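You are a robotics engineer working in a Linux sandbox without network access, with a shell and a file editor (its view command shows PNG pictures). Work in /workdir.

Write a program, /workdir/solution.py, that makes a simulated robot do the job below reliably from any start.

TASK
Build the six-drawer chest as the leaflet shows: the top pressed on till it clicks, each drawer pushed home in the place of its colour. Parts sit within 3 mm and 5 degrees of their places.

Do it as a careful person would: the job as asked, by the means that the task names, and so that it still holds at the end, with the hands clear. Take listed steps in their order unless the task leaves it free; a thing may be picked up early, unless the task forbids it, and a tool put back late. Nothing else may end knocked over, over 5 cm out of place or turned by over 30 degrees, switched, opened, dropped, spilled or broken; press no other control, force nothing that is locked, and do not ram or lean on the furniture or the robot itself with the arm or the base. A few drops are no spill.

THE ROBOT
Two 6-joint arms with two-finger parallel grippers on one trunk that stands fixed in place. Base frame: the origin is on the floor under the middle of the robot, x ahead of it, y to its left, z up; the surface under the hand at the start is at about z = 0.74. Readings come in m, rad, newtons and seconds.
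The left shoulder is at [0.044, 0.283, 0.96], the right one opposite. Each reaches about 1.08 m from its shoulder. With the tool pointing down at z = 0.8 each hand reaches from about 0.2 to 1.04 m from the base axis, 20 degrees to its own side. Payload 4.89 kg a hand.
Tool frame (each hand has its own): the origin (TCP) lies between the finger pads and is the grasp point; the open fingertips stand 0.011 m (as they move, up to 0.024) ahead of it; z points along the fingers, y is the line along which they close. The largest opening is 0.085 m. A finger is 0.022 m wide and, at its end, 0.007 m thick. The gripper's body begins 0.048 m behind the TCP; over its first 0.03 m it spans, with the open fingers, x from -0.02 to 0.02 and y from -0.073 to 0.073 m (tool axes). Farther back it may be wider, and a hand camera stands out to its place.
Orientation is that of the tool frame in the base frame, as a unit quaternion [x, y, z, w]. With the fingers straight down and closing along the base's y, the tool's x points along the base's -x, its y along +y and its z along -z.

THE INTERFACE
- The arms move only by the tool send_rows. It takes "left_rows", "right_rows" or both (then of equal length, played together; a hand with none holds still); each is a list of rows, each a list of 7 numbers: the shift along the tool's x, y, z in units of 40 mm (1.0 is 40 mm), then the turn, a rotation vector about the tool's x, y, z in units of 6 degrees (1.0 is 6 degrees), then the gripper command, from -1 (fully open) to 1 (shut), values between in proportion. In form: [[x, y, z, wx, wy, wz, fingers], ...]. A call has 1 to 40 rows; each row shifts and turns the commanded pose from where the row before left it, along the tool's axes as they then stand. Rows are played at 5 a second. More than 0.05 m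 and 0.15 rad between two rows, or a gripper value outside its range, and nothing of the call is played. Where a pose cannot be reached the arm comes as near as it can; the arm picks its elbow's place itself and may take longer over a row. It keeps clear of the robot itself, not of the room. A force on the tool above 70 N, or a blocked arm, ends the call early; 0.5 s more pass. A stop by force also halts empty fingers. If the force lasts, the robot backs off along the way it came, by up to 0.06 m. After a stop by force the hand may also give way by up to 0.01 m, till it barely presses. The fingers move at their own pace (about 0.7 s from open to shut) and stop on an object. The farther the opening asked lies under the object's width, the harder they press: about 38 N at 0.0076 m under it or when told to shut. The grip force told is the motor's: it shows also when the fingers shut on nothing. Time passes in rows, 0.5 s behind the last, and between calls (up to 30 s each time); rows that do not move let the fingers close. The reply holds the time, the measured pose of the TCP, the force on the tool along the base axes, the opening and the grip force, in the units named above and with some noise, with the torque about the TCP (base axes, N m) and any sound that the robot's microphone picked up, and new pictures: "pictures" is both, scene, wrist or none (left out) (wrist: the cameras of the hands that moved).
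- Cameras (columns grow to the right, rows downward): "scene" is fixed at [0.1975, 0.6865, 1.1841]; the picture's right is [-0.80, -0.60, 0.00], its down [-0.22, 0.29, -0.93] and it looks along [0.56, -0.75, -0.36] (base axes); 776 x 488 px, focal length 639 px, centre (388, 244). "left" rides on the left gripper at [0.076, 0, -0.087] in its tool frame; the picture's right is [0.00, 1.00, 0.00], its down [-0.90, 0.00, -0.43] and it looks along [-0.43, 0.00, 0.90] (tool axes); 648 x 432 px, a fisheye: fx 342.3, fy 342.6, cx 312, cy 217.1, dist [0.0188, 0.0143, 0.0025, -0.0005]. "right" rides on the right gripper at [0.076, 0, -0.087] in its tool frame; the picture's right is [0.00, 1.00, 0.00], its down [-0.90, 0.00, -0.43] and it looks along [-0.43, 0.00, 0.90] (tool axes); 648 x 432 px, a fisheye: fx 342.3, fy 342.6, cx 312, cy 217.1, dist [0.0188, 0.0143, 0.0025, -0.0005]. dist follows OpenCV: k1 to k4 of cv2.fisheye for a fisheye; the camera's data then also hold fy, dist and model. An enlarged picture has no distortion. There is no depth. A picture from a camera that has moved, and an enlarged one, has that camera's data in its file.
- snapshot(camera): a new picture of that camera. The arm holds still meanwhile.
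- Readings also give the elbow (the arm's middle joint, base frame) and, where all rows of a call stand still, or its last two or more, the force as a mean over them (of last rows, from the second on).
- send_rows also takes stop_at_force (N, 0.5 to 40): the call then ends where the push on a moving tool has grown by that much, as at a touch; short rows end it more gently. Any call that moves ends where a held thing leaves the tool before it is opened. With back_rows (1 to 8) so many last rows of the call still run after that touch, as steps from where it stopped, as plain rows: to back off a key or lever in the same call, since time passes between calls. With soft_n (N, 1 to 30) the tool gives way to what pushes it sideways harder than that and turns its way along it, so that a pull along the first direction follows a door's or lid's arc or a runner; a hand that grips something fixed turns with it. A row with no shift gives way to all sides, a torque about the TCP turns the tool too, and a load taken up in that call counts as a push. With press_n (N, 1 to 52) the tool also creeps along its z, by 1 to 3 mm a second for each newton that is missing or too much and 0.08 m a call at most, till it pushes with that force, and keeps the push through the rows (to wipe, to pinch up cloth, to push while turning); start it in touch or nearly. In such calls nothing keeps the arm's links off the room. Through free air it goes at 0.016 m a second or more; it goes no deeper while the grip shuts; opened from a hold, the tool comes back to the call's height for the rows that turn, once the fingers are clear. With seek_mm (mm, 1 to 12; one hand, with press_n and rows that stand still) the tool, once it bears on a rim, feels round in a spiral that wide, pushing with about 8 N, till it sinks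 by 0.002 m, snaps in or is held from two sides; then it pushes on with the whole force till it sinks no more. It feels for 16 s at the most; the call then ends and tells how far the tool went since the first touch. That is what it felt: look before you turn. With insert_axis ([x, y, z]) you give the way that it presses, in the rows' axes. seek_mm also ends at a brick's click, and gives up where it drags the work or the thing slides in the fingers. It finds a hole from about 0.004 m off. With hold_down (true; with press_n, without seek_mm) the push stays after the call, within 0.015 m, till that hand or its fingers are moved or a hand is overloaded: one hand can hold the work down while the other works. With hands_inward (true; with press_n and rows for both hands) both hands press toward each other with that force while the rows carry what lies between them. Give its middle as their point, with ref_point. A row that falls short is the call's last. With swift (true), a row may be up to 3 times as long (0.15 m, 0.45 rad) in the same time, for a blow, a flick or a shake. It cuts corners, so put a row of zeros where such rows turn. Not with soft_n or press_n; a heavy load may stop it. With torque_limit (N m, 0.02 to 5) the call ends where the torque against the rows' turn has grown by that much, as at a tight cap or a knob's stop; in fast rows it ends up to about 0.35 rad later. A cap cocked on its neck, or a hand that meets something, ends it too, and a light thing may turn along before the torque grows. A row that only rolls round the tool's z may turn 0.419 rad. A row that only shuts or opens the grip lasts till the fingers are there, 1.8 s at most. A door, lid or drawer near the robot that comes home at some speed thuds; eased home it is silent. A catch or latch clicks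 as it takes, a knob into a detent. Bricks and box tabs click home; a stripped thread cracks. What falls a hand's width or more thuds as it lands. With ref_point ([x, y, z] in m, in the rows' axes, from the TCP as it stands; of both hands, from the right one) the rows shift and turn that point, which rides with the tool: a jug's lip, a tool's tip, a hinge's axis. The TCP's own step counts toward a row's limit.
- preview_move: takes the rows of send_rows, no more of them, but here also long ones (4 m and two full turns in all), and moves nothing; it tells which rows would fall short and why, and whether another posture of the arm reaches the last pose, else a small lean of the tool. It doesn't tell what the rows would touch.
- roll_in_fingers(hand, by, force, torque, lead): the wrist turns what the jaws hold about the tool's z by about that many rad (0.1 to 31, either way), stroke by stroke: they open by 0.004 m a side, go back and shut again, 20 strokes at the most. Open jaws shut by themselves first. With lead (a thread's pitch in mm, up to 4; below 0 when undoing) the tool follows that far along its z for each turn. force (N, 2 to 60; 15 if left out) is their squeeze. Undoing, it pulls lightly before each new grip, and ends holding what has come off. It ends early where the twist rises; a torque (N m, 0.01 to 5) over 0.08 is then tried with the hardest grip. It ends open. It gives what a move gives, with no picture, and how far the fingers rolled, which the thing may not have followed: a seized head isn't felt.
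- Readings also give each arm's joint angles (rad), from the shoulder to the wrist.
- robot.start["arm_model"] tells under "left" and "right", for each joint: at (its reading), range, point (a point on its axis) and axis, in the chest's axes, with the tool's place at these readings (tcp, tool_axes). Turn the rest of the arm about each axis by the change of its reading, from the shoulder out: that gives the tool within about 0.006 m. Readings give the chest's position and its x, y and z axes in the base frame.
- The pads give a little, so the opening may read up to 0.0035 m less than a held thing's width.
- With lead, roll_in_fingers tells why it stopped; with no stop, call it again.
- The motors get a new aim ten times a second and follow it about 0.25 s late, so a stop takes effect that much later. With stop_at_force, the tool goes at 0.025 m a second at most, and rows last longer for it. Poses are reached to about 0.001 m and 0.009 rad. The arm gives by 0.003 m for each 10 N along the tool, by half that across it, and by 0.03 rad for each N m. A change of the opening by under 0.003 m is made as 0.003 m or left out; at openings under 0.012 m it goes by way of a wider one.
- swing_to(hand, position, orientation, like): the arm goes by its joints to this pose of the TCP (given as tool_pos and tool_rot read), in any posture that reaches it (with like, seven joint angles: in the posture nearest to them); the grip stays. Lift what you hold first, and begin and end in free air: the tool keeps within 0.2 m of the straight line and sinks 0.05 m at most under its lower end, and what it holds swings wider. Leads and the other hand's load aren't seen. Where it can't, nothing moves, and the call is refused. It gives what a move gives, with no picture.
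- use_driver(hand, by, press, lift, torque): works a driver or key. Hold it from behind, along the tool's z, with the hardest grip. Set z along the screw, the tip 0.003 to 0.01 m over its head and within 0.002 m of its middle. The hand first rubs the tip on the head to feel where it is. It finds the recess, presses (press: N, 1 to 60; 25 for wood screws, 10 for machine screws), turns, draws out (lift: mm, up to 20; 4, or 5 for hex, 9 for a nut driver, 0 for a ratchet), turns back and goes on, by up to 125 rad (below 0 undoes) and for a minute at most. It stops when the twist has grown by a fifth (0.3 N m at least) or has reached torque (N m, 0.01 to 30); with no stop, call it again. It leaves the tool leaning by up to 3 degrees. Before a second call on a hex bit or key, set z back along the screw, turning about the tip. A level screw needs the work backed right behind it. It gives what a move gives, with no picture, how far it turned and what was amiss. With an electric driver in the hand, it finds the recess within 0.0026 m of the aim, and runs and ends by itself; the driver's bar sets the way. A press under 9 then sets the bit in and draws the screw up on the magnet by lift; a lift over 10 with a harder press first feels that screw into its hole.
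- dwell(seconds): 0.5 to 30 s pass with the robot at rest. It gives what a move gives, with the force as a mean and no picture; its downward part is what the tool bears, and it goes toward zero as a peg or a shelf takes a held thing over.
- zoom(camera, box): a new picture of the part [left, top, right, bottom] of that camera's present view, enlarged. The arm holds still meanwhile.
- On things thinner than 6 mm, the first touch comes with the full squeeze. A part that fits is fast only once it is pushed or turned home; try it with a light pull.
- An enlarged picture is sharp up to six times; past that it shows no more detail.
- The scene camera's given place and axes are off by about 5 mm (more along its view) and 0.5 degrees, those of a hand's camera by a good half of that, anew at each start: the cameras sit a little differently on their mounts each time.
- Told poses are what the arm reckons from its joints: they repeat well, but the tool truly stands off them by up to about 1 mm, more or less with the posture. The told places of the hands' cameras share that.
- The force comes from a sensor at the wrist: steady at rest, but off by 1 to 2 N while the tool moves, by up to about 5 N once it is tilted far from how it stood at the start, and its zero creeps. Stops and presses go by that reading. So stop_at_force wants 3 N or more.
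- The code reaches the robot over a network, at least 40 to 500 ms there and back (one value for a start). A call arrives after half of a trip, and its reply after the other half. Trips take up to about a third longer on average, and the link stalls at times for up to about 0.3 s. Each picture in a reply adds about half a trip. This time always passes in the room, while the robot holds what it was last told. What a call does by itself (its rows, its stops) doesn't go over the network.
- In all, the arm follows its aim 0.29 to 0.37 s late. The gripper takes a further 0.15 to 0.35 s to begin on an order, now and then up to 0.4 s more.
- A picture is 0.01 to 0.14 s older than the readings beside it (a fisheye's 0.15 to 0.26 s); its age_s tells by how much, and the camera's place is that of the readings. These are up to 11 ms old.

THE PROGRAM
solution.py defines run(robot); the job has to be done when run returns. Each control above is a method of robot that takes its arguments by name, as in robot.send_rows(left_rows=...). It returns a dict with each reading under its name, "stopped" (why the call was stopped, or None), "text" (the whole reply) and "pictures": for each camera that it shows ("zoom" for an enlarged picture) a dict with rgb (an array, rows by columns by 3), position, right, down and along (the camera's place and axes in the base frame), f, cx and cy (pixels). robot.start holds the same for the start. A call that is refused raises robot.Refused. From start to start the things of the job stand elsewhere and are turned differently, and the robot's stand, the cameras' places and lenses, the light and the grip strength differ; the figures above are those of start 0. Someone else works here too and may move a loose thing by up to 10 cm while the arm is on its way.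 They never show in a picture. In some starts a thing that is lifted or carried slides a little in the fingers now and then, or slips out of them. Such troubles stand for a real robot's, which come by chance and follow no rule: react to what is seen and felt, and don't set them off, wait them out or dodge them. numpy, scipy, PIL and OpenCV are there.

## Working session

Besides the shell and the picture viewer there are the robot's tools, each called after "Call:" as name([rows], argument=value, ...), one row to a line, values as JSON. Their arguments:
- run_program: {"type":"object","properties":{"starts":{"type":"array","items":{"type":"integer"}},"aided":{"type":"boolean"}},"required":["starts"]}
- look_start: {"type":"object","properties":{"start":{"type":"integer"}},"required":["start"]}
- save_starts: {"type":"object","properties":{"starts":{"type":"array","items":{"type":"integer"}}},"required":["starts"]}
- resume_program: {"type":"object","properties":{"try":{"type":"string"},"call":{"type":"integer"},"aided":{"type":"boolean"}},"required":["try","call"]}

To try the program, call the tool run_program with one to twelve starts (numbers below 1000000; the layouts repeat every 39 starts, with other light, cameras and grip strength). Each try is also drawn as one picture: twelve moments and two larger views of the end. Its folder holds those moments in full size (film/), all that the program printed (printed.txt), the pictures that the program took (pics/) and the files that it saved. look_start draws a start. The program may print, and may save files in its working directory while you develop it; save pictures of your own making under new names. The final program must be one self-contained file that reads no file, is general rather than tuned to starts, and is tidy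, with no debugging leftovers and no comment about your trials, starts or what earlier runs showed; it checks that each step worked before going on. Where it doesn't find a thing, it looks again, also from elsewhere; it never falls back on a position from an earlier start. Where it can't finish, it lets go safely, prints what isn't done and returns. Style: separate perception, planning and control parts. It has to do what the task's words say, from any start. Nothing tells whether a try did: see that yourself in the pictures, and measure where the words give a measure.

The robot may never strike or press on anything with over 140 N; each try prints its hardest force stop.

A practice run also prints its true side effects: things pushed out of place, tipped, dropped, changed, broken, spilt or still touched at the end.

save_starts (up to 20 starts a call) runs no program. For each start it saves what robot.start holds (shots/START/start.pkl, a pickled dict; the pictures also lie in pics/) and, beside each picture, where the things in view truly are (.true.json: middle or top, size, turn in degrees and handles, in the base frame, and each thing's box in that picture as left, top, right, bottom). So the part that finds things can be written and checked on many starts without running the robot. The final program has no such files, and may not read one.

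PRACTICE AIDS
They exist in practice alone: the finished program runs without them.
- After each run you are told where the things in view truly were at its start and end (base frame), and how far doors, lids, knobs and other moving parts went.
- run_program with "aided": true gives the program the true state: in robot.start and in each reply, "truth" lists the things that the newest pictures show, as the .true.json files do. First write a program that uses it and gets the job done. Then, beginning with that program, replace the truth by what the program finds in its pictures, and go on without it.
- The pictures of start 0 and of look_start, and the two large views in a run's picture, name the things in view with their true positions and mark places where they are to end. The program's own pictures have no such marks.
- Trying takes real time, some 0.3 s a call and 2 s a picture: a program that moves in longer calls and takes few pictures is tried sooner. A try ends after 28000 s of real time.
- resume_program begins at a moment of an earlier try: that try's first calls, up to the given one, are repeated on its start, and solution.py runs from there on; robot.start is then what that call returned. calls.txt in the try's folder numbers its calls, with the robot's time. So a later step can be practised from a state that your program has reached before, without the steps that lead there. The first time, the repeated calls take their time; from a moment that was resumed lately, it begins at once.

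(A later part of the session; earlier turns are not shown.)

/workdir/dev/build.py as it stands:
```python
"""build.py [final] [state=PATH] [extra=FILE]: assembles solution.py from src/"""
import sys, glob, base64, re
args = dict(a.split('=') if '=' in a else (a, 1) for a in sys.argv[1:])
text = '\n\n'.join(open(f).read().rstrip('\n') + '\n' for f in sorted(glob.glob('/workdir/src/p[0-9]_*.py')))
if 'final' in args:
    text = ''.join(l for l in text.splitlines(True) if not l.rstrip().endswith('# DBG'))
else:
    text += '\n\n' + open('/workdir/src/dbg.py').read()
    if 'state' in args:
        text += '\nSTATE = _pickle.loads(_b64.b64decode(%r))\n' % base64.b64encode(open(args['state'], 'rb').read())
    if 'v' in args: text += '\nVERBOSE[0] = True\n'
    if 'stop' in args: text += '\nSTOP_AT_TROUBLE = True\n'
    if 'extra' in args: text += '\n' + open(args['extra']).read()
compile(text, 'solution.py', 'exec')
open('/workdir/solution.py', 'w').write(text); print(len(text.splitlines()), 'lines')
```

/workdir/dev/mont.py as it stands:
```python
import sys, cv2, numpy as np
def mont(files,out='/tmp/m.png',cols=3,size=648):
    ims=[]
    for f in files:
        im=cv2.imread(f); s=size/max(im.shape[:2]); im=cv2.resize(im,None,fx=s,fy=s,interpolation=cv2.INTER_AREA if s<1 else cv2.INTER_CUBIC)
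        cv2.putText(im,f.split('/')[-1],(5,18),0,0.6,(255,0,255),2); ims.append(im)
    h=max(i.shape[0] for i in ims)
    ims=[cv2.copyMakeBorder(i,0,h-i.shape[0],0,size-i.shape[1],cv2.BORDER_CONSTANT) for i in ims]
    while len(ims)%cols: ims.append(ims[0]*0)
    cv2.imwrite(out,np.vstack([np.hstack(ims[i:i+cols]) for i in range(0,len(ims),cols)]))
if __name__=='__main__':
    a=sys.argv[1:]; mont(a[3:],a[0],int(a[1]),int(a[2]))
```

```bash
cd /workdir && python3 dev/build.py final && cp solution.py dev/solution_v21.py && rm -rf dev/src_v21 && cp -r src dev/src_v21 && python3 dev/build.py; python3 dev/mont.py /tmp/m.png 3 520 shots/390026/pics/000_right.png shots/390012/pics/000_left.png shots/390021/pics/000_right.png shots/780022/pics/000_left.png shots/780007/pics/000_right.png shots/390010/pics/000_right.png
```

```text
2486 lines
2604 lines
```

View /tmp/m.png

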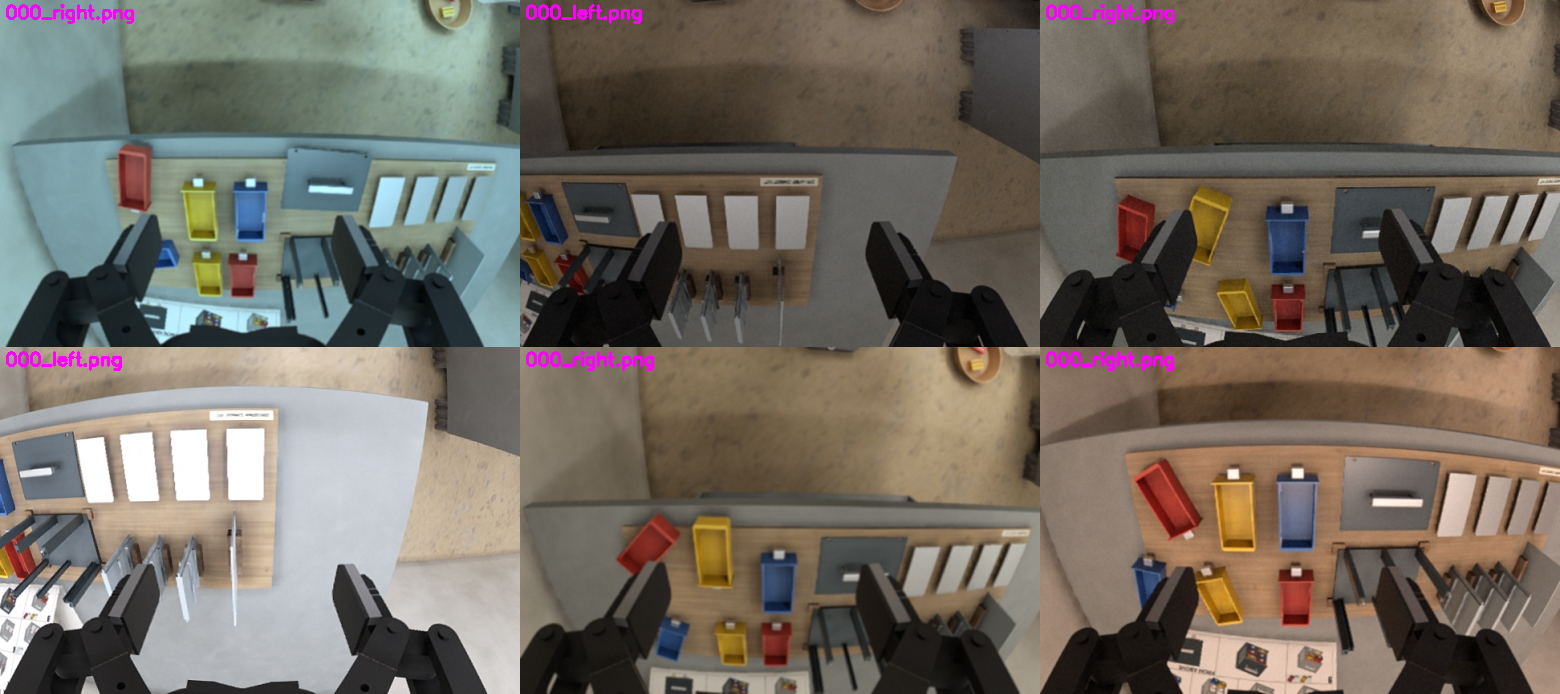

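Call:
run_program(starts=[136,390026,197,390010,390012,390021,780022,780007,390017,390004])

```text
start 136: the program ran to its end; ended at 1106 s after 537 calls; force stops 0; side effects: none; picture: runs/045_start136/film.png
truly, at the start (base frame, m): ribbed upright middle [0.85, 0.09, 0.811], turned -90.0 degrees; ribbed upright middle [0.85, 0.152, 0.811], turned -90.0 degrees; ribbed upright middle [0.85, 0.214, 0.811], turned -90.0 degrees; back sheet middle [0.83, 0.291, 0.811], turned 0.0 degrees; chest shelf middle [0.672, 0.052, 0.763], turned -90.0 degrees; chest shelf middle [0.672, 0.138, 0.763], turned -90.0 degrees; chest shelf middle [0.672, 0.224, 0.763], turned -90.0 degrees; chest shelf middle [0.672, 0.31, 0.763], turned -90.0 degrees; small yellow drawer middle [0.859, -0.308, 0.77], turned 86.0 degrees; small blue drawer middle [0.785, -0.495, 0.77], turned -90.0 degrees; small blue drawer middle [0.849, -0.404, 0.77], turned -90.0 degrees; small red drawer middle [0.849, -0.22, 0.77], turned -90.0 degrees; small red drawer middle [0.679, -0.369, 0.77], turned 79.0 degrees; small yellow drawer middle [0.7, -0.255, 0.77], turned -85.0 degrees; chest top middle [0.661, -0.07, 0.77], turned -90.0 degrees; chest frame middle [0.816, -0.07, 0.821], turned -90.0 degrees
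truly, at the end (base frame, m): ribbed upright middle [0.815, -0.136, 0.821], turned -90.0 degrees; ribbed upright middle [0.816, -0.07, 0.821], turned -90.0 degrees; ribbed upright middle [0.816, -0.004, 0.821], turned -90.0 degrees; back sheet middle [0.872, -0.07, 0.821], turned -90.0 degrees; chest shelf middle [0.813, -0.037, 0.799], turned -90.0 degrees; chest shelf middle [0.813, -0.103, 0.799], turned -90.0 degrees; chest shelf middle [0.814, -0.037, 0.84], turned -90.0 degrees; chest shelf middle [0.813, -0.103, 0.84], turned -90.0 degrees; small yellow drawer middle [0.802, -0.103, 0.862], turned -90.0 degrees; small blue drawer middle [0.802, -0.036, 0.821], turned -90.0 degrees; small blue drawer middle [0.802, -0.103, 0.78], turned -90.0 degrees; small red drawer middle [0.802, -0.037, 0.862], turned -90.0 degrees; small red drawer middle [0.802, -0.103, 0.821], turned -90.0 degrees; small yellow drawer middle [0.802, -0.037, 0.78], turned -90.0 degrees; chest top middle [0.817, -0.07, 0.901], turned -90.0 degrees
The chest is built.

start 390026: the program ran to its end; ended at 1174 s after 544 calls; force stops 0; side effects: none; picture: runs/045_start390026/film.png
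truly, at the start (base frame, m): ribbed upright middle [0.9, 0.14, 0.811], turned -90.0 degrees; ribbed upright middle [0.9, 0.202, 0.811], turned -90.0 degrees; ribbed upright middle [0.9, 0.264, 0.811], turned -90.0 degrees; back sheet middle [0.88, 0.341, 0.811], turned 0.0 degrees; chest shelf middle [0.722, 0.102, 0.763], turned -90.0 degrees; chest shelf middle [0.722, 0.188, 0.763], turned -90.0 degrees; chest shelf middle [0.722, 0.274, 0.763], turned -90.0 degrees; chest shelf middle [0.722, 0.36, 0.763], turned -90.0 degrees; small yellow drawer middle [0.899, -0.262, 0.77], turned -90.0 degrees; small blue drawer middle [0.729, -0.17, 0.77], turned -90.0 degrees; small blue drawer middle [0.856, -0.395, 0.77], turned 11.0 degrees; small red drawer middle [0.902, -0.187, 0.77], turned -91.0 degrees; small red drawer middle [0.673, -0.386, 0.77], turned 80.0 degrees; small yellow drawer middle [0.729, -0.262, 0.77], turned -90.0 degrees; chest top middle [0.68, -0.029, 0.77], turned -94.0 degrees
truly, at the end (base frame, m): ribbed upright middle [0.866, -0.086, 0.821], turned -90.0 degrees; ribbed upright middle [0.866, -0.02, 0.821], turned -90.0 degrees; ribbed upright middle [0.865, 0.045, 0.821], turned -90.0 degrees; back sheet middle [0.922, -0.019, 0.821], turned -90.0 degrees; chest shelf middle [0.863, 0.013, 0.799], turned -90.0 degrees; chest shelf middle [0.864, -0.054, 0.799], turned -90.0 degrees; chest shelf middle [0.864, 0.013, 0.84], turned -90.0 degrees; chest shelf middle [0.864, -0.053, 0.84], turned -90.0 degrees; small yellow drawer middle [0.852, -0.052, 0.862], turned -90.0 degrees; small blue drawer middle [0.853, -0.052, 0.78], turned -90.0 degrees; small blue drawer middle [0.852, 0.013, 0.821], turned -90.0 degrees; small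 red drawer middle [0.852, -0.052, 0.821], turned -90.0 degrees; small red drawer middle [0.852, 0.013, 0.862], turned -90.0 degrees; small yellow drawer middle [0.852, 0.013, 0.78], turned -90.0 degrees; chest top middle [0.867, -0.02, 0.9], turned -90.0 degrees
The chest is built.

start 197: the program ran to its end; ended at 502 s after 225 calls; force stops 0; side effects: none; picture: runs/045_start197/film.png
truly, at the start (base frame, m): ribbed upright middle [0.9, 0.14, 0.811], turned -90.0 degrees; ribbed upright middle [0.9, 0.202, 0.811], turned -90.0 degrees; ribbed upright middle [0.9, 0.264, 0.811], turned -90.0 degrees; back sheet middle [0.88, 0.341, 0.811], turned 0.0 degrees; chest shelf middle [0.722, 0.102, 0.763], turned -90.0 degrees; chest shelf middle [0.722, 0.188, 0.763], turned -90.0 degrees; chest shelf middle [0.722, 0.274, 0.763], turned -90.0 degrees; chest shelf middle [0.722, 0.36, 0.763], turned -90.0 degrees; small yellow drawer middle [0.899, -0.262, 0.77], turned -90.0 degrees; small blue drawer middle [0.729, -0.17, 0.77], turned -90.0 degrees; small blue drawer middle [0.908, -0.417, 0.77], turned -81.0 degrees; small red drawer middle [0.899, -0.17, 0.77], turned -90.0 degrees; small red drawer middle [0.687, -0.414, 0.77], turned -76.0 degrees; small yellow drawer middle [0.729, -0.262, 0.77], turned -90.0 degrees; chest top middle [0.711, -0.02, 0.77], turned -90.0 degrees
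truly, at the end (base frame, m): ribbed upright middle [0.866, -0.087, 0.821], turned -90.0 degrees; ribbed upright middle [0.865, -0.02, 0.821], turned -90.0 degrees; ribbed upright middle [0.866, 0.045, 0.821], turned -90.0 degrees; back sheet middle [0.88, 0.341, 0.811], turned 0.0 degrees; chest shelf middle [0.722, 0.102, 0.763], turned -90.0 degrees; chest shelf middle [0.722, 0.188, 0.763], turned -90.0 degrees; chest shelf middle [0.722, 0.274, 0.763], turned -90.0 degrees; chest shelf middle [0.722, 0.36, 0.763], turned -90.0 degrees; small yellow drawer middle [0.899, -0.262, 0.77], turned -90.0 degrees; small blue drawer middle [0.729, -0.17, 0.77], turned -90.0 degrees; small blue drawer middle [0.908, -0.417, 0.77], turned -81.0 degrees; small red drawer middle [0.899, -0.17, 0.77], turned -90.0 degrees; small red drawer middle [0.687, -0.414, 0.77], turned -76.0 degrees; small yellow drawer middle [0.729, -0.262, 0.77], turned -90.0 degrees; chest top middle [0.711, -0.02, 0.77], turned -90.0 degrees
the left upright: the upright slipped out of the left hand
the back sheet: the back sheet is no longer where it was
the back sheet: the back sheet is no longer where it was
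the back sheet: the back sheet is no longer where it was
the back sheet: the back sheet is no longer where it was
the back sheet: the back sheet is no longer where it was
the back sheet: the back sheet is no longer where it was
Stopping: the back sheet did not go in
Not done: the back sheet, the top, the lower left shelf, the lower right shelf, the upper left shelf, the upper right shelf, the bottom left drawer, the bottom right drawer, the middle left drawer, the middle right drawer, the top left drawer, the top right drawer

start 390010: the program ran to its end; ended at 1073 s after 515 calls; force stops 0; side effects: none; picture: runs/045_start390010/film.png
truly, at the start (base frame, m): ribbed upright middle [0.9, 0.09, 0.811], turned -90.0 degrees; ribbed upright middle [0.9, 0.152, 0.811], turned -90.0 degrees; ribbed upright middle [0.9, 0.214, 0.811], turned -90.0 degrees; back sheet middle [0.88, 0.291, 0.811], turned 0.0 degrees; chest shelf middle [0.722, 0.052, 0.763], turned -90.0 degrees; chest shelf middle [0.722, 0.138, 0.763], turned -90.0 degrees; chest shelf middle [0.722, 0.224, 0.763], turned -90.0 degrees; chest shelf middle [0.722, 0.31, 0.763], turned -90.0 degrees; small yellow drawer middle [0.9, -0.362, 0.77], turned -76.0 degrees; small blue drawer middle [0.729, -0.22, 0.77], turned -90.0 degrees; small blue drawer middle [0.886, -0.498, 0.77], turned -100.0 degrees; small red drawer middle [0.899, -0.22, 0.77], turned -90.0 degrees; small red drawer middle [0.718, -0.421, 0.77], turned 115.0 degrees; small yellow drawer middle [0.729, -0.312, 0.77], turned -90.0 degrees; chest top middle [0.711, -0.07, 0.77], turned -90.0 degrees; chest frame middle [0.866, -0.07, 0.821], turned -90.0 degrees
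truly, at the end (base frame, m): ribbed upright middle [0.866, -0.136, 0.821], turned -90.0 degrees; ribbed upright middle [0.866, -0.07, 0.821], turned -90.0 degrees; ribbed upright middle [0.866, -0.005, 0.821], turned -90.0 degrees; back sheet middle [0.923, -0.07, 0.821], turned -90.0 degrees; chest shelf middle [0.864, -0.038, 0.799], turned -90.0 degrees; chest shelf middle [0.864, -0.104, 0.799], turned -90.0 degrees; chest shelf middle [0.864, -0.038, 0.84], turned -90.0 degrees; chest shelf middle [0.864, -0.103, 0.84], turned -90.0 degrees; small yellow drawer middle [0.852, -0.038, 0.78], turned -90.0 degrees; small blue drawer middle [0.853, -0.103, 0.78], turned -90.0 degrees; small blue drawer middle [0.853, -0.038, 0.821], turned -90.0 degrees; small red drawer middle [0.853, -0.037, 0.862], turned -90.0 degrees; small red drawer middle [0.853, -0.104, 0.821], turned -90.0 degrees; small yellow drawer middle [0.852, -0.103, 0.862], turned -90.0 degrees; chest top middle [0.867, -0.07, 0.9], turned -90.0 degrees
The chest is built.

start 390012: the program ran to its end; ended at 1127 s after 538 calls; force stops 0; side effects: none; picture: runs/045_start390012/film.png
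truly, at the start (base frame, m): ribbed upright middle [0.9, 0.04, 0.811], turned -90.0 degrees; ribbed upright middle [0.9, 0.102, 0.811], turned -90.0 degrees; ribbed upright middle [0.9, 0.164, 0.811], turned -90.0 degrees; back sheet middle [0.88, 0.241, 0.811], turned 0.0 degrees; chest shelf middle [0.722, 0.002, 0.763], turned -90.0 degrees; chest shelf middle [0.722, 0.088, 0.763], turned -90.0 degrees; chest shelf middle [0.722, 0.174, 0.763], turned -90.0 degrees; chest shelf middle [0.722, 0.26, 0.763], turned -90.0 degrees; small yellow drawer middle [0.897, -0.393, 0.77], turned -93.0 degrees; small blue drawer middle [0.73, -0.27, 0.77], turned -90.0 degrees; small blue drawer middle [0.926, -0.513, 0.77], turned 156.0 degrees; small red drawer middle [0.9, -0.27, 0.77], turned -90.0 degrees; small red drawer middle [0.747, -0.493, 0.77], turned -72.0 degrees; small yellow drawer middle [0.73, -0.362, 0.77], turned -90.0 degrees; chest top middle [0.711, -0.12, 0.77], turned -90.0 degrees
truly, at the end (base frame, m): ribbed upright middle [0.866, -0.186, 0.821], turned -90.0 degrees; ribbed upright middle [0.866, -0.12, 0.821], turned -90.0 degrees; ribbed upright middle [0.866, -0.054, 0.821], turned -90.0 degrees; back sheet middle [0.922, -0.12, 0.821], turned -90.0 degrees; chest shelf middle [0.864, -0.087, 0.799], turned -90.0 degrees; chest shelf middle [0.864, -0.154, 0.799], turned -90.0 degrees; chest shelf middle [0.864, -0.088, 0.84], turned -90.0 degrees; chest shelf middle [0.864, -0.154, 0.84], turned -90.0 degrees; small yellow drawer middle [0.852, -0.152, 0.862], turned -90.0 degrees; small blue drawer middle [0.853, -0.153, 0.78], turned -90.0 degrees; small blue drawer middle [0.852, -0.087, 0.821], turned -90.0 degrees; small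 red drawer middle [0.852, -0.086, 0.862], turned -89.0 degrees; small red drawer middle [0.853, -0.153, 0.821], turned -90.0 degrees; small yellow drawer middle [0.852, -0.087, 0.78], turned -90.0 degrees; chest top middle [0.867, -0.12, 0.9], turned -90.0 degrees
the bottom left drawer: the yellow drawer is no longer where it was
The chest is built.

start 390021: the program ran to its end; ended at 1099 s after 536 calls; force stops 0; side effects: none; picture: runs/045_start390021/film.png
truly, at the start (base frame, m): ribbed upright middle [0.9, 0.04, 0.811], turned -90.0 degrees; ribbed upright middle [0.9, 0.102, 0.811], turned -90.0 degrees; ribbed upright middle [0.9, 0.164, 0.811], turned -90.0 degrees; back sheet middle [0.88, 0.241, 0.811], turned 0.0 degrees; chest shelf middle [0.722, 0.002, 0.763], turned -90.0 degrees; chest shelf middle [0.722, 0.088, 0.763], turned -90.0 degrees; chest shelf middle [0.722, 0.174, 0.763], turned -90.0 degrees; chest shelf middle [0.722, 0.26, 0.763], turned -90.0 degrees; small yellow drawer middle [0.904, -0.36, 0.77], turned 99.0 degrees; small blue drawer middle [0.729, -0.27, 0.77], turned -90.0 degrees; small blue drawer middle [0.876, -0.542, 0.77], turned 172.0 degrees; small red drawer middle [0.899, -0.27, 0.77], turned -90.0 degrees; small red drawer middle [0.734, -0.529, 0.77], turned 69.0 degrees; small yellow drawer middle [0.715, -0.401, 0.77], turned 65.0 degrees; chest top middle [0.711, -0.12, 0.77], turned -90.0 degrees; chest kit board middle [0.805, -0.12, 0.758], turned -90.0 degrees
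truly, at the end (base frame, m): ribbed upright middle [0.866, -0.186, 0.821], turned -90.0 degrees; ribbed upright middle [0.866, -0.12, 0.821], turned -90.0 degrees; ribbed upright middle [0.866, -0.054, 0.821], turned -90.0 degrees; back sheet middle [0.922, -0.12, 0.821], turned -90.0 degrees; chest shelf middle [0.864, -0.087, 0.799], turned -90.0 degrees; chest shelf middle [0.864, -0.153, 0.799], turned -90.0 degrees; chest shelf middle [0.863, -0.087, 0.84], turned -90.0 degrees; chest shelf middle [0.864, -0.154, 0.84], turned -90.0 degrees; small yellow drawer middle [0.852, -0.153, 0.862], turned -90.0 degrees; small blue drawer middle [0.852, -0.153, 0.78], turned -90.0 degrees; small blue drawer middle [0.852, -0.088, 0.821], turned -91.0 degrees; small red drawer middle [0.852, -0.087, 0.862], turned -90.0 degrees; small red drawer middle [0.852, -0.154, 0.821], turned -90.0 degrees; small yellow drawer middle [0.853, -0.087, 0.78], turned -90.0 degrees; chest top middle [0.867, -0.12, 0.9], turned -90.0 degrees
The chest is built.

start 780022: the program ran to its end; ended at 1127 s after 532 calls; force stops 0; side effects: none; picture: runs/045_start780022/film.png
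truly, at the start (base frame, m): ribbed upright middle [0.85, 0.09, 0.811], turned -90.0 degrees; ribbed upright middle [0.85, 0.152, 0.811], turned -90.0 degrees; ribbed upright middle [0.85, 0.214, 0.811], turned -90.0 degrees; back sheet middle [0.83, 0.291, 0.811], turned 0.0 degrees; chest shelf middle [0.672, 0.052, 0.763], turned -90.0 degrees; chest shelf middle [0.672, 0.138, 0.763], turned -90.0 degrees; chest shelf middle [0.672, 0.224, 0.763], turned -90.0 degrees; chest shelf middle [0.672, 0.31, 0.763], turned -90.0 degrees; small yellow drawer middle [0.849, -0.312, 0.77], turned -90.0 degrees; small blue drawer middle [0.679, -0.22, 0.77], turned -90.0 degrees; small blue drawer middle [0.849, -0.404, 0.77], turned -90.0 degrees; small red drawer middle [0.849, -0.22, 0.77], turned -90.0 degrees; small red drawer middle [0.773, -0.489, 0.77], turned -99.0 degrees; small yellow drawer middle [0.659, -0.339, 0.77], turned 48.0 degrees; chest top middle [0.661, -0.07, 0.77], turned -90.0 degrees; chest frame middle [0.816, -0.07, 0.821], turned -90.0 degrees
truly, at the end (base frame, m): ribbed upright middle [0.816, -0.136, 0.821], turned -90.0 degrees; ribbed upright middle [0.816, -0.071, 0.821], turned -90.0 degrees; ribbed upright middle [0.816, -0.004, 0.821], turned -90.0 degrees; back sheet middle [0.872, -0.071, 0.821], turned -90.0 degrees; chest shelf middle [0.813, -0.037, 0.799], turned -90.0 degrees; chest shelf middle [0.813, -0.104, 0.799], turned -90.0 degrees; chest shelf middle [0.814, -0.038, 0.84], turned -90.0 degrees; chest shelf middle [0.814, -0.103, 0.84], turned -90.0 degrees; small yellow drawer middle [0.801, -0.037, 0.78], turned -90.0 degrees; small blue drawer middle [0.802, -0.102, 0.78], turned -90.0 degrees; small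 blue drawer middle [0.802, -0.036, 0.821], turned -90.0 degrees; small red drawer middle [0.802, -0.037, 0.862], turned -90.0 degrees; small red drawer middle [0.802, -0.103, 0.821], turned -90.0 degrees; small yellow drawer middle [0.802, -0.104, 0.862], turned -90.0 degrees; chest top middle [0.817, -0.07, 0.9], turned -90.0 degrees
The chest is built.

start 780007: the program ran to its end; ended at 1278 s after 548 calls; force stops 0; side effects: none; picture: runs/045_start780007/film.png
truly, at the start (base frame, m): ribbed upright middle [0.9, 0.09, 0.811], turned -90.0 degrees; ribbed upright middle [0.9, 0.152, 0.811], turned -90.0 degrees; ribbed upright middle [0.9, 0.214, 0.811], turned -90.0 degrees; back sheet middle [0.88, 0.291, 0.811], turned 0.0 degrees; chest shelf middle [0.722, 0.052, 0.763], turned -90.0 degrees; chest shelf middle [0.722, 0.138, 0.763], turned -90.0 degrees; chest shelf middle [0.722, 0.224, 0.763], turned -90.0 degrees; chest shelf middle [0.722, 0.31, 0.763], turned -90.0 degrees; small yellow drawer middle [0.899, -0.312, 0.77], turned -90.0 degrees; small blue drawer middle [0.729, -0.22, 0.77], turned -90.0 degrees; small blue drawer middle [0.9, -0.448, 0.77], turned -111.0 degrees; small red drawer middle [0.899, -0.22, 0.77], turned -90.0 degrees; small red drawer middle [0.671, -0.451, 0.77], turned 43.0 degrees; small yellow drawer middle [0.68, -0.327, 0.77], turned 89.0 degrees; chest top middle [0.711, -0.07, 0.77], turned -90.0 degrees
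truly, at the end (base frame, m): ribbed upright middle [0.866, -0.136, 0.821], turned -90.0 degrees; ribbed upright middle [0.866, -0.071, 0.821], turned -90.0 degrees; ribbed upright middle [0.865, -0.004, 0.821], turned -90.0 degrees; back sheet middle [0.922, -0.071, 0.821], turned -90.0 degrees; chest shelf middle [0.864, -0.037, 0.799], turned -90.0 degrees; chest shelf middle [0.864, -0.104, 0.799], turned -90.0 degrees; chest shelf middle [0.864, -0.037, 0.84], turned -90.0 degrees; chest shelf middle [0.864, -0.103, 0.84], turned -90.0 degrees; small yellow drawer middle [0.852, -0.038, 0.78], turned -90.0 degrees; small blue drawer middle [0.852, -0.103, 0.78], turned -90.0 degrees; small blue drawer middle [0.852, -0.038, 0.821], turned -90.0 degrees; small red drawer middle [0.852, -0.037, 0.862], turned -90.0 degrees; small red drawer middle [0.852, -0.104, 0.821], turned -90.0 degrees; small yellow drawer middle [0.852, -0.103, 0.862], turned -90.0 degrees; chest top middle [0.867, -0.07, 0.9], turned -90.0 degrees
The chest is built.

start 390017: the program ran to its end; ended at 1491 s after 623 calls; force stops 0; side effects: none; picture: runs/045_start390017/film.png
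truly, at the start (base frame, m): ribbed upright middle [0.85, 0.04, 0.811], turned -90.0 degrees; ribbed upright middle [0.85, 0.102, 0.811], turned -90.0 degrees; ribbed upright middle [0.85, 0.164, 0.811], turned -90.0 degrees; back sheet middle [0.83, 0.241, 0.811], turned 0.0 degrees; chest shelf middle [0.672, 0.002, 0.763], turned -90.0 degrees; chest shelf middle [0.672, 0.088, 0.763], turned -90.0 degrees; chest shelf middle [0.672, 0.174, 0.763], turned -90.0 degrees; chest shelf middle [0.672, 0.26, 0.763], turned -90.0 degrees; small yellow drawer middle [0.85, -0.362, 0.77], turned -90.0 degrees; small blue drawer middle [0.68, -0.27, 0.77], turned -90.0 degrees; small blue drawer middle [0.9, -0.489, 0.77], turned -179.0 degrees; small red drawer middle [0.85, -0.27, 0.77], turned -90.0 degrees; small red drawer middle [0.779, -0.555, 0.769], turned 107.0 degrees; small yellow drawer middle [0.64, -0.523, 0.77], turned 155.0 degrees; chest top middle [0.661, -0.12, 0.77], turned -90.0 degrees; chest kit board middle [0.755, -0.12, 0.758], turned -90.0 degrees
truly, at the end (base frame, m): ribbed upright middle [0.816, -0.186, 0.821], turned -90.0 degrees; ribbed upright middle [0.816, -0.12, 0.821], turned -90.0 degrees; ribbed upright middle [0.816, -0.054, 0.821], turned -90.0 degrees; back sheet middle [0.873, -0.12, 0.821], turned -90.0 degrees; chest shelf middle [0.814, -0.086, 0.799], turned -90.0 degrees; chest shelf middle [0.814, -0.154, 0.799], turned -90.0 degrees; chest shelf middle [0.814, -0.088, 0.84], turned -90.0 degrees; chest shelf middle [0.813, -0.153, 0.84], turned -90.0 degrees; small yellow drawer middle [0.803, -0.087, 0.78], turned -90.0 degrees; small blue drawer middle [0.803, -0.152, 0.78], turned -90.0 degrees; small blue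 drawer middle [0.803, -0.087, 0.821], turned -90.0 degrees; small red drawer middle [0.802, -0.087, 0.862], turned -90.0 degrees; small red drawer middle [0.803, -0.153, 0.821], turned -90.0 degrees; small yellow drawer middle [0.803, -0.153, 0.862], turned -90.0 degrees; chest top middle [0.817, -0.12, 0.9], turned -90.0 degrees
the upper left shelf: the shelf slipped out of the left hand
The chest is built.

start 390004: the program ran to its end; ended at 1189 s after 518 calls; force stops 0; side effects: none; picture: runs/045_start390004/film.png
truly, at the start (base frame, m): ribbed upright middle [0.9, 0.14, 0.811], turned -90.0 degrees; ribbed upright middle [0.9, 0.202, 0.811], turned -90.0 degrees; ribbed upright middle [0.9, 0.264, 0.811], turned -90.0 degrees; back sheet middle [0.88, 0.341, 0.811], turned 0.0 degrees; chest shelf middle [0.722, 0.102, 0.763], turned -90.0 degrees; chest shelf middle [0.722, 0.188, 0.763], turned -90.0 degrees; chest shelf middle [0.722, 0.274, 0.763], turned -90.0 degrees; chest shelf middle [0.722, 0.36, 0.763], turned -90.0 degrees; small yellow drawer middle [0.899, -0.262, 0.77], turned -90.0 degrees; small blue drawer middle [0.729, -0.17, 0.77], turned -90.0 degrees; small blue drawer middle [0.899, -0.354, 0.77], turned -90.0 degrees; small red drawer middle [0.899, -0.17, 0.77], turned -90.0 degrees; small red drawer middle [0.767, -0.387, 0.77], turned 2.0 degrees; small yellow drawer middle [0.664, -0.285, 0.77], turned -161.0 degrees; chest top middle [0.711, -0.02, 0.77], turned -90.0 degrees; chest kit board middle [0.805, -0.02, 0.758], turned -90.0 degrees
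truly, at the end (base frame, m): ribbed upright middle [0.866, -0.086, 0.821], turned -90.0 degrees; ribbed upright middle [0.866, -0.021, 0.821], turned -90.0 degrees; ribbed upright middle [0.866, 0.045, 0.821], turned -90.0 degrees; back sheet middle [0.922, -0.021, 0.821], turned -90.0 degrees; chest shelf middle [0.864, 0.012, 0.799], turned -90.0 degrees; chest shelf middle [0.864, -0.053, 0.799], turned -90.0 degrees; chest shelf middle [0.864, 0.012, 0.84], turned -90.0 degrees; chest shelf middle [0.864, -0.053, 0.84], turned -90.0 degrees; small yellow drawer middle [0.852, 0.013, 0.78], turned -90.0 degrees; small blue drawer middle [0.852, -0.053, 0.78], turned -90.0 degrees; small blue drawer middle [0.852, 0.013, 0.821], turned -90.0 degrees; small red drawer middle [0.851, 0.013, 0.862], turned -90.0 degrees; small red drawer middle [0.852, -0.053, 0.821], turned -90.0 degrees; small yellow drawer middle [0.852, -0.054, 0.862], turned -90.0 degrees; chest top middle [0.867, -0.02, 0.901], turned -90.0 degrees
The chest is built.
```

```bash
cd /workdir; R=runs/045_start197; grep -v "^\[ *[0-9]*\]     #" $R/log.txt | cut -c1-170 | grep -n "" | sed -n '/STEP the left upright/,$p' | head -130; ls $R | tr '\n' ' '
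```

```text
118:[ 440] STEP the left upright grey
119:[ 440]   eases []
120:[ 440]   eases [5.2, -0.9]
121:[ 445]     resting fits [0.93]
122:[ 445]   still there upright 0.93 (1.07 -0.35 -0.52 | -0.05 0.05 -0.04)
123:[ 456] TROUBLE the upright slipped out of the left hand
124:[ 461] CHECKPOINT call 110 t=243.4 stood down
125:[ 495]     resting fits [0.89, 0.65, 0.66]
126:[ 495]   candidate drawer (859.16 -424.75 751.86 | -0.00 -0.00 9.08) 0.89
127:[ 495]     resting fits [0.95, 0.77, 0.77]
128:[ 495]   candidate drawer (681.20 -262.21 751.98 | -0.00 -0.00 -0.04) 0.95
129:[ 496]     resting fits [0.9, 0.71, 0.71]
130:[ 496]   candidate drawer (681.08 -170.15 752.46 | 0.00 -0.00 -0.05) 0.9
131:[ 496]     resting fits [0.96, 0.75, 0.75]
132:[ 496]   candidate drawer (850.44 -262.38 752.11 | -0.00 -0.00 -0.01) 0.96
133:[ 497]     resting fits [0.91, 0.68, 0.68]
134:[ 497]   candidate drawer (850.52 -170.30 752.07 | 0.00 -0.00 -0.06) 0.91
135:[ 497]     resting fits [0.94, 0.73, 0.73]
136:[ 497]   candidate drawer (639.94 -425.66 752.85 | -0.00 0.00 14.30) 0.94
137:[ 497] found [('blue drawer', '(-7.57 -404.21 0.22 | -0.00 -0.00 9.02)'), ('yellow drawer', '(-185.35 -241.47 0.35 | -0.00 -0.00 -0.10)'), ('blue drawer', '(-185.37 -149.
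138:[ 497]     resting fits [0.76]
139:[ 497]   candidate upright (905.58 263.90 751.88 | 0.04 0.11 0.01) 0.76
140:[ 497] found [('upright', '(39.63 284.40 0.25 | 0.04 0.11 -0.05)')]
141:[ 497]     resting fits [0.77]
142:[ 497]   candidate back sheet (633.44 -203.43 751.79 | -0.11 0.10 -90.07) 0.77
143:[ 497] found [('back sheet', '(-233.04 -182.63 0.15 | -0.11 0.10 -90.13)')]
144:[ 499]     resting fits [0.98]
145:[ 499]   candidate top (710.71 -20.18 752.45 | -0.00 -0.00 -0.11) 0.98
146:[ 499]   marks top [0.65 0.02]
147:[ 499] found [('top', '(-155.57 0.53 0.81 | -0.00 -0.00 -0.17)')]
148:[ 499]     resting fits [0.99]
149:[ 499]   candidate shelf (665.20 187.96 763.95 | -0.00 -0.00 -0.06) 0.99
150:[ 499]   marks shelf [1. 0.]
151:[ 499]     resting fits [0.94]
152:[ 499]   candidate shelf (665.35 359.84 764.18 | 0.00 -0.00 -0.14) 0.94
153:[ 500]   marks shelf [1. 0.]
154:[ 500]     resting fits [0.99]
155:[ 500]   candidate shelf (665.33 274.01 763.92 | 0.00 -0.00 -0.11) 0.99
156:[ 500]   marks shelf [1. 0.]
157:[ 500]     resting fits [0.98]
158:[ 500]   candidate shelf (664.77 101.90 763.50 | -0.00 -0.00 -0.08) 0.98
159:[ 500]   marks shelf [1. 0.]
160:[ 500] found [('shelf', '(-200.85 208.72 12.31 | -0.00 -0.00 -0.12)'), ('shelf', '(-200.50 380.60 12.54 | -0.00 -0.00 -0.20)'), ('shelf', '(-200.62 294.77 12.28 | -0.00 -
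161:[ 500] CHECKPOINT call 121 t=None surveyed again
162:[ 500]   eases []
163:[ 500]   eases [5.2, -0.9]
164:[ 514]     resting fits [0.94]
165:[ 514]   still there upright 0.94 (1.03 -0.23 -0.61 | 0.02 0.02 -0.11)
166:[ 527]     fits [(0.93, 138)]
167:[ 527]   gauge upright 0.93 moved (0.60 0.45 0.27 | 0.23 -0.19 0.34) frame (865.76 -20.38 751.63 | 0.00 0.00 -0.07)
168:[ 527]         part in frame (40.62 283.41 54.50 | 0.04 -0.05 -0.04)
169:[ 527] CHECKPOINT call 129 t=None fetched
170:[ 546]     fits [(0.93, 282)]
171:[ 546]   gauge upright 0.93 moved (-1.01 0.18 0.02 | -0.10 -0.05 -0.36) frame (866.10 -20.42 752.02 | 0.00 0.00 0.07)
172:[ 546]         part in frame (-2.68 65.50 149.65 | -0.14 -1.74 -0.33)
173:[ 558]     fits [(0.9, 269), (0.9, 270), (0.9, 270), (0.9, 268), (0.9, 268), (0.9, 270), (0.9, 270), (0.9, 268)]
174:[ 558]   gauge upright 0.9 moved (-0.44 0.09 -0.27 | 0.04 0.10 0.11) frame (866.15 -20.24 751.81 | 0.00 0.00 0.16)
175:[ 558]         part in frame (-0.25 65.47 136.09 | 0.13 -2.15 0.03)
176:[ 570]   settled after 3 [[0.01, -0.16, 0.25], [0.01, -0.1, 0.43]]
177:[ 586]   threaded True [[-49.32, -0.21, -20.13], [50.68, -0.05, -20.32]] [0.96 0.12 0.91]
178:[ 600]   down -1.5 (0.79 -0.04 -0.73 | 0.03 0.00 -0.01) [ 0.9  -0.02  2.92]
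179:[ 615]     fits [(0.94, 0.98)]
180:[ 615]   seat upright 1.0 (-1.19 0.01 1.40 | 0.10 0.05 0.06) frame (866.83 -20.58 751.41 | 0.00 0.00 -0.06)
181:[ 615] CHECKPOINT call 146 t=None placed
182:[ 615] STEP the back sheet grey
183:[ 615]   eases []
184:[ 615]   eases [-0.9, -1.0]
185:[ 617]   chain [('left', '(-45.00 0.00 120.00 | 180.00 45.00 180.00)', 3), ('right', '(33.00 0.00 120.00 | 180.00 50.00 -0.00)', 3)]
186:[ 625]     resting fits [0.22]
187:[ 625]   still there back sheet 0.22 (1.73 1.72 0.22 | -1.01 0.02 0.82)
188:[ 625] TROUBLE the back sheet is no longer where it was
189:[ 630] CHECKPOINT call 150 t=333.8 stood down
190:[ 667]     resting fits [0.89, 0.66, 0.66]
191:[ 667]   candidate drawer (859.49 -424.78 751.97 | -0.00 -0.00 9.08) 0.89
192:[ 667]     resting fits [0.95, 0.76, 0.76]
193:[ 667]   candidate drawer (681.35 -262.33 752.18 | -0.00 -0.00 -0.05) 0.95
194:[ 668]     resting fits [0.91, 0.69, 0.69]
195:[ 668]   candidate drawer (681.25 -170.33 752.56 | 0.00 -0.00 -0.05) 0.91
196:[ 669]     resting fits [0.97, 0.74, 0.74]
197:[ 669]   candidate drawer (850.58 -262.49 752.30 | -0.00 -0.00 -0.01) 0.97
198:[ 669]     resting fits [0.91, 0.69, 0.69]
199:[ 669]   candidate drawer (850.80 -170.41 752.12 | -0.00 -0.00 -0.06) 0.91
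200:[ 670]     resting fits [0.93, 0.77, 0.77]
201:[ 670]   candidate drawer (640.22 -425.76 752.99 | -0.00 0.00 14.30) 0.93
202:[ 670] found [('blue drawer', '(-6.93 -404.21 0.55 | -0.00 -0.00 9.13)'), ('yellow drawer', '(-185.23 -241.94 0.77 | -0.00 -0.00 0.00)'), ('blue drawer', '(-185.43 -149.9
203:[ 670]     resting fits [0.77]
204:[ 670]   candidate back sheet (632.66 -202.22 751.78 | 0.17 0.09 -90.07) 0.77
205:[ 670] found [('back sheet', '(-233.98 -181.88 0.36 | 0.17 0.09 -90.01)')]
206:[ 671]     resting fits [0.98]
207:[ 671]   candidate top (710.53 -20.45 752.68 | -0.00 -0.00 -0.11) 0.98
208:[ 671]   marks top [0.62 0.  ]
209:[ 671] found [('top', '(-156.30 -0.03 1.27 | -0.00 -0.00 -0.05)')]
210:[ 672]     resting fits [0.99]
211:[ 672]   candidate shelf (664.91 187.54 763.86 | -0.00 -0.00 -0.05) 0.99
212:[ 672]   marks shelf [1. 0.]
213:[ 672]     resting fits [0.94]
214:[ 672]   candidate shelf (665.04 359.37 764.13 | 0.00 -0.00 -0.11) 0.94
215:[ 672]   marks shelf [1. 0.]
216:[ 672]     resting fits [0.98]
217:[ 672]   candidate shelf (664.99 273.55 763.91 | 0.00 -0.00 -0.10) 0.98
218:[ 672]   marks shelf [1. 0.]
219:[ 672]     resting fits [0.98]
220:[ 672]   candidate shelf (664.59 101.65 763.51 | -0.00 -0.00 -0.10) 0.98
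221:[ 673]   marks shelf [1.   0.07]
222:[ 673] found [('shelf', '(-202.13 207.91 12.44 | -0.00 -0.00 0.00)'), ('shelf', '(-202.17 379.74 12.71 | -0.00 -0.00 -0.06)'), ('shelf', '(-202.14 293.92 12.49 | -0.00 -0
223:[ 673] CHECKPOINT call 161 t=None surveyed again
224:[ 673]   eases []
225:[ 673]   eases [-0.9, -1.0]
226:[ 673]   chain [('left', '(-45.00 0.00 120.00 | 180.00 45.00 180.00)', 3), ('right', '(33.00 0.00 120.00 | 180.00 50.00 -0.00)', 3)]
227:[ 688]     resting fits [0.23]
228:[ 688]   still there back sheet 0.23 (1.12 3.17 -0.11 | -0.42 0.01 1.36)
229:[ 688] TROUBLE the back sheet is no longer where it was
230:[ 694] CHECKPOINT call 165 t=368.3 stood down
231:[ 725]     resting fits [0.89, 0.68, 0.68]
232:[ 725]   candidate drawer (859.25 -424.82 752.16 | -0.00 -0.00 9.11) 0.89
233:[ 725]     resting fits [0.94, 0.77, 0.78]
234:[ 725]   candidate drawer (681.28 -262.42 752.16 | -0.00 -0.00 -0.04) 0.94
235:[ 725]     resting fits [0.9, 0.71, 0.71]
236:[ 725]   candidate drawer (681.06 -170.57 752.57 | 0.00 -0.00 -0.04) 0.9
237:[ 726]     resting fits [0.96, 0.74, 0.74]
238:[ 726]   candidate drawer (850.44 -262.59 752.37 | -0.00 -0.00 0.02) 0.96
239:[ 726]     resting fits [0.92, 0.69, 0.69]
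240:[ 726]   candidate drawer (850.50 -170.65 752.12 | -0.00 -0.00 -0.06) 0.92
241:[ 727]     resting fits [0.95, 0.77, 0.77]
242:[ 727]   candidate drawer (640.09 -425.72 753.07 | -0.00 0.00 14.30) 0.95
243:[ 727] found [('blue drawer', '(-7.17 -404.26 0.75 | -0.00 -0.00 9.17)'), ('yellow drawer', '(-185.31 -242.03 0.75 | -0.00 -0.00 0.02)'), ('blue drawer', '(-185.61 -150.1
244:[ 727]     resting fits [0.67]
245:[ 727]   candidate back sheet (630.55 -200.67 752.13 | -0.66 0.08 -90.04) 0.67
246:[ 727] found [('back sheet', '(-236.10 -180.33 0.72 | -0.66 0.08 -89.98)')]
247:[ 729]     resting fits [0.97]
calls.txt d001_there_upright.jpg d002_gauge_upright.jpg d003_gauge_upright.jpg d004_gauge_upright.jpg d005_seat_upright.jpg d006_there_upright.jpg d007_gauge_upright.jpg d008_gauge_upright.jpg d009_gauge_upright.jpg d010_seat_upright.jpg d011_there_upright.jpg d012_there_upright.jpg d013_gauge_upright.jpg d014_gauge_upright.jpg d015_gauge_upright.jpg d016_seat_upright.jpg d017_there_back_sheet.jpg d018_there_back_sheet.jpg d019_there_back_sheet.jpg d020_there_back_sheet.jpg d021_there_back_sheet.jpg d022_there_back_sheet.jpg film film.png log.txt pics printed.txt solution.py state_0053.pkl state_0061.pkl state_0078.pkl state_0086.pkl state_0102.pkl state_0110.pkl state_0121.pkl state_0129.pkl state_0146.pkl state_0150.pkl state_0161.pkl state_0165.pkl state_0176.pkl state_0180.pkl state_0191.pkl state_0195.pkl state_0206.pkl state_0210.pkl state_0221.pkl 
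```

```bash
cd /workdir && grep -n "no longer where" -B32 -A8 src/p6_handle.py | head -120; sed -n 365,475p src/p2_perception.py
```

```text
148-        seen = Body(part.shape, part.pose)
149-        rating = fit_resting(seen, [view], others, least=0.1)
150-        debug_print("  still there", part.name, round(rating, 2), describe(inverse(part.pose) @ seen.pose))  # DBG
151-        debug_draw("there " + part.name, [view], [seen], others)  # DBG
152-        if rating >= FOUND:
153-            if len(part.shape.marks):
154-                right_way_round(seen, [view], others)
155-            part.pose = seen.pose
156-        return rating >= FOUND
157-
158-    def close_in(self, arm, part, grip):
159-        """From a little way off, goes in and grips the part."""
160-        outside, goal = (part.pose @ tool for tool in grip.approach(HOVER, 0))
161-        arm.move(outside)
162-        met = arm.feel(goal, force=6, step=5)
163-        if met and np.linalg.norm(offset(arm.tool, goal)[0]) < 3:
164-            met = arm.feel(pose(1.5 * unit(outside[:3, 3] - goal[:3, 3])) @ arm.aim, force=6, step=1)
165-        if met or not arm.grasp(part, grip):
166-            arm.move(outside, step=15)
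167-            mishap = "met something on its way to" if met else "did not close on"
168-            raise Trouble(f"the {arm.hand} hand {mishap} the {part.name}")
169-
170-    def reach_for(self, arm, part, grip):
171-        self.cell.park(self.cell.other(arm))
172-        arm.set_opening(grip.opening)
173-        self.cell.travel(arm, part.pose @ grip.approach(HOVER)[0])
174-
175-    def pick(self, arm, part, grip):
176-        """Grips a part and lifts it."""
177-        planned, level = part.pose, self.scene.rests_level(part)
178-        self.reach_for(arm, part, grip)
179-        if level and not (self.still_there(arm, part) and np.linalg.norm(offset(planned, part.pose)[0]) < 10):
180:            raise Trouble(f"the {part.name} is no longer where it was")
181-        way = self.scene.lifted_free(part) @ inverse(part.pose)
182-        self.close_in(arm, part, grip)
183-        if level:
184-            arm.move(way @ arm.aim, step=12)
185-        else:
186-            self.draw_out(arm, way @ arm.aim)
187-        self.check_hold(arm)
188-
FOUND_FALLEN = 0.7                  # the same for a part that may lie anyhow
LEANING = 6.0                       # how far such a part may seem to reach into what it leans on
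FOUND_LEVEL = {DRAWER: 0.68, SHELF: 0.8, TOP: 0.8}      # less may mean that such a part does not lie level


def resting_freedom(body):
    return {body: (STANDING if body.shape in (UPRIGHT, BACK) else LYING, body.shape.centre * (1, 1, 0))}


def showing(body, views):
    return [view for view in views if view.project(transform(body.pose, body.shape.inner))[1].mean() > 0.6]


def fit_resting(body, views, others, arm_error=(0.5, 0.05), least=0.3):
    """Refines the pose of a part that rests on the board; gives its support.

    A drawer's two ends are much alike: it has to fit clearly better one way round than the other.
    """
    def fit(start):
        guess = Body(body.shape, start)
        refine(views, [guess], resting_freedom(guess), COARSE_TO_FINE, others, arm_error)
        return support(guess, views, others, least=least), guess.pose

    fits, margin = [fit(body.pose)], np.inf
    if body.shape is DRAWER:
        same, opposite, reversal = fits, [], about(DRAWER.centre, turn(z=180))
        for along in (0, -8, 8):
            same += [fit(body.pose @ shift(along))] if along else []
            opposite += [fit(same[0][1] @ reversal @ shift(along + x)) for x in (-1, 1.5)]
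            margin = abs(max(rating for rating, _ in same) - max(rating for rating, _ in opposite))
            if margin > 0.08:
                break
        fits = same + opposite
    debug_print("    resting fits", [round(float(each[0]), 2) for each in fits])  # DBG
    rating, body.pose = max(fits, key=lambda each: each[0])
    return rating * (margin > 0.05)


def fit_to_chest(shape, start, freedom, chest, views, others, scales=COARSE_TO_FINE):
    """Refines where a part and the chest are, one against the other; gives the part's support and both anew."""
    part, chest = Body(shape, start), Body(chest.shape, chest.pose)
    refine(views, [part, chest], {part: freedom, chest: ((1, 1, 0.6, FIXED, FIXED, 0.4), (0, 0, 0))},
           (*scales, 0.12, 0.12), others)
    return support(part, views, [chest, *others], least=0.08), part, chest


def fit_held(part, tool, grip, chest, views, others):
    """Fits a held part, which can slide along the pads and turn about their normal, but hardly otherwise.

    The holding hand's own camera has a pinched sheet edge-on, and alone tells nothing of such a slide.
    A shelf that fits badly may also have been taken the wrong way up or round. The back sheet's two
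    faces lie so close together that a fit may take the edges of one for those of the other.
    """
    def fit(start, scales=COARSE_TO_FINE, doubt=0):
        freedom = spreads, transform(inverse(start), tool[:3, 3])
        rating, guess, backdrop = fit_to_chest(shape, start, freedom, chest, views, others, scales)
        evidence = explained(guess, views, [backdrop, *others]) + 0.3 * explained(backdrop, views, [guess, *others])
        return evidence - doubt, rating, guess.pose, backdrop.pose

    def slides():
        turned = np.array([about(in_part[:3, 3], turn(*angle * normal)) for angle in spread(30, 2)])
        directions = np.cross(normal, grip.outward), grip.outward
        slid = np.array([pose(way) for way in grid(spread(60, 3), spread(15, 3)) @ directions])
        poses = part.pose @ (turned[:, None] @ slid).reshape(-1, 4, 4)
        scores = sum(outline_scores(shape.outline[:120], poses, view, 1.5)
                     * np.minimum(0.7 + 4 * openness(view, shape, poses), 1) for view in views)
        return itertools.islice(distinct(shape, poses[np.argsort(-scores)], 5), 15)

    def best():
        return max(fits, key=lambda each: each[0])

    shape, in_part = part.shape, inverse(part.pose) @ tool
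    normal = np.abs(in_part[:3, 1]).round()
    edge_on = len(views) == 1 and shape in (BACK, TOP, SHELF) and normal @ shape.normal
    slide, twist = (FIXED, FIXED) if edge_on else (3.0, 4.0)
    spreads = (*np.where(normal, 0.4, slide), *np.where(normal, twist, 0.6))
    fits = [fit(part.pose)]
    _, rating, first, _ = best()
    if not edge_on and (rating < 0.9 or np.linalg.norm(transform(first, shape.centre) - part.centre) > 3):
        for start in (part.pose, *slides()):
            if len(fits) < 8 or best()[1] < 0.8:
                fits.append(fit(start, COARSE_TO_FINE[2:]))
        if shape is SHELF and rating < 0.9:
            fits += [fit(start @ half_turn, doubt=10)
                     for start in (part.pose, best()[2]) for half_turn in shape.half_turns]
    if shape is BACK and not edge_on:
        square, nudges = squared(best()[2], tool, grip), grid(spread(1.5, 1.5), (0,), spread(1.5, 1.5))
        fits += [fit(square @ pose(nudge), COARSE_TO_FINE[4:], doubt=2) for nudge in nudges]
    debug_print("    fits", [(round(float(each[1]), 2), round(each[0])) for each in fits])  # DBG
    _, rating, part.pose, chest.pose = best()
    return rating


def fit_inserted(part, seat, outward, distances, chest, views, others):
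    """Fits a part that stands out of its seat by about one of the distances; tells whether it is there.

    The chest's own edges lend support to the sides of a part that is not, so its outer face has to show.
    """
    shape, fits = part.shape, []
    freedom = (*np.maximum((0.5, 1.0, 0.3), 4 * np.abs(outward)), 0.6, 0.6, 0.8), shape.centre
    for distance in distances:
        start = chest.pose @ seat @ pose(distance * outward)
        rating, guess, backdrop = fit_to_chest(shape, start, freedom, chest, views, others)
        face = support(guess, views, [backdrop, *others], shape.outer_edges(outward, 3.1), least=0.4)
        fits.append((rating, face, guess.pose, backdrop.pose))
        if rating >= 0.8:
            break
    debug_print("    fits", [(round(float(each[0]), 2), round(float(each[1]), 2)) for each in fits])  # DBG
    rating, face, part.pose, chest.pose = max(fits, key=lambda each: each[0])
    return rating >= FOUND and face >= FOUND_FACE
```

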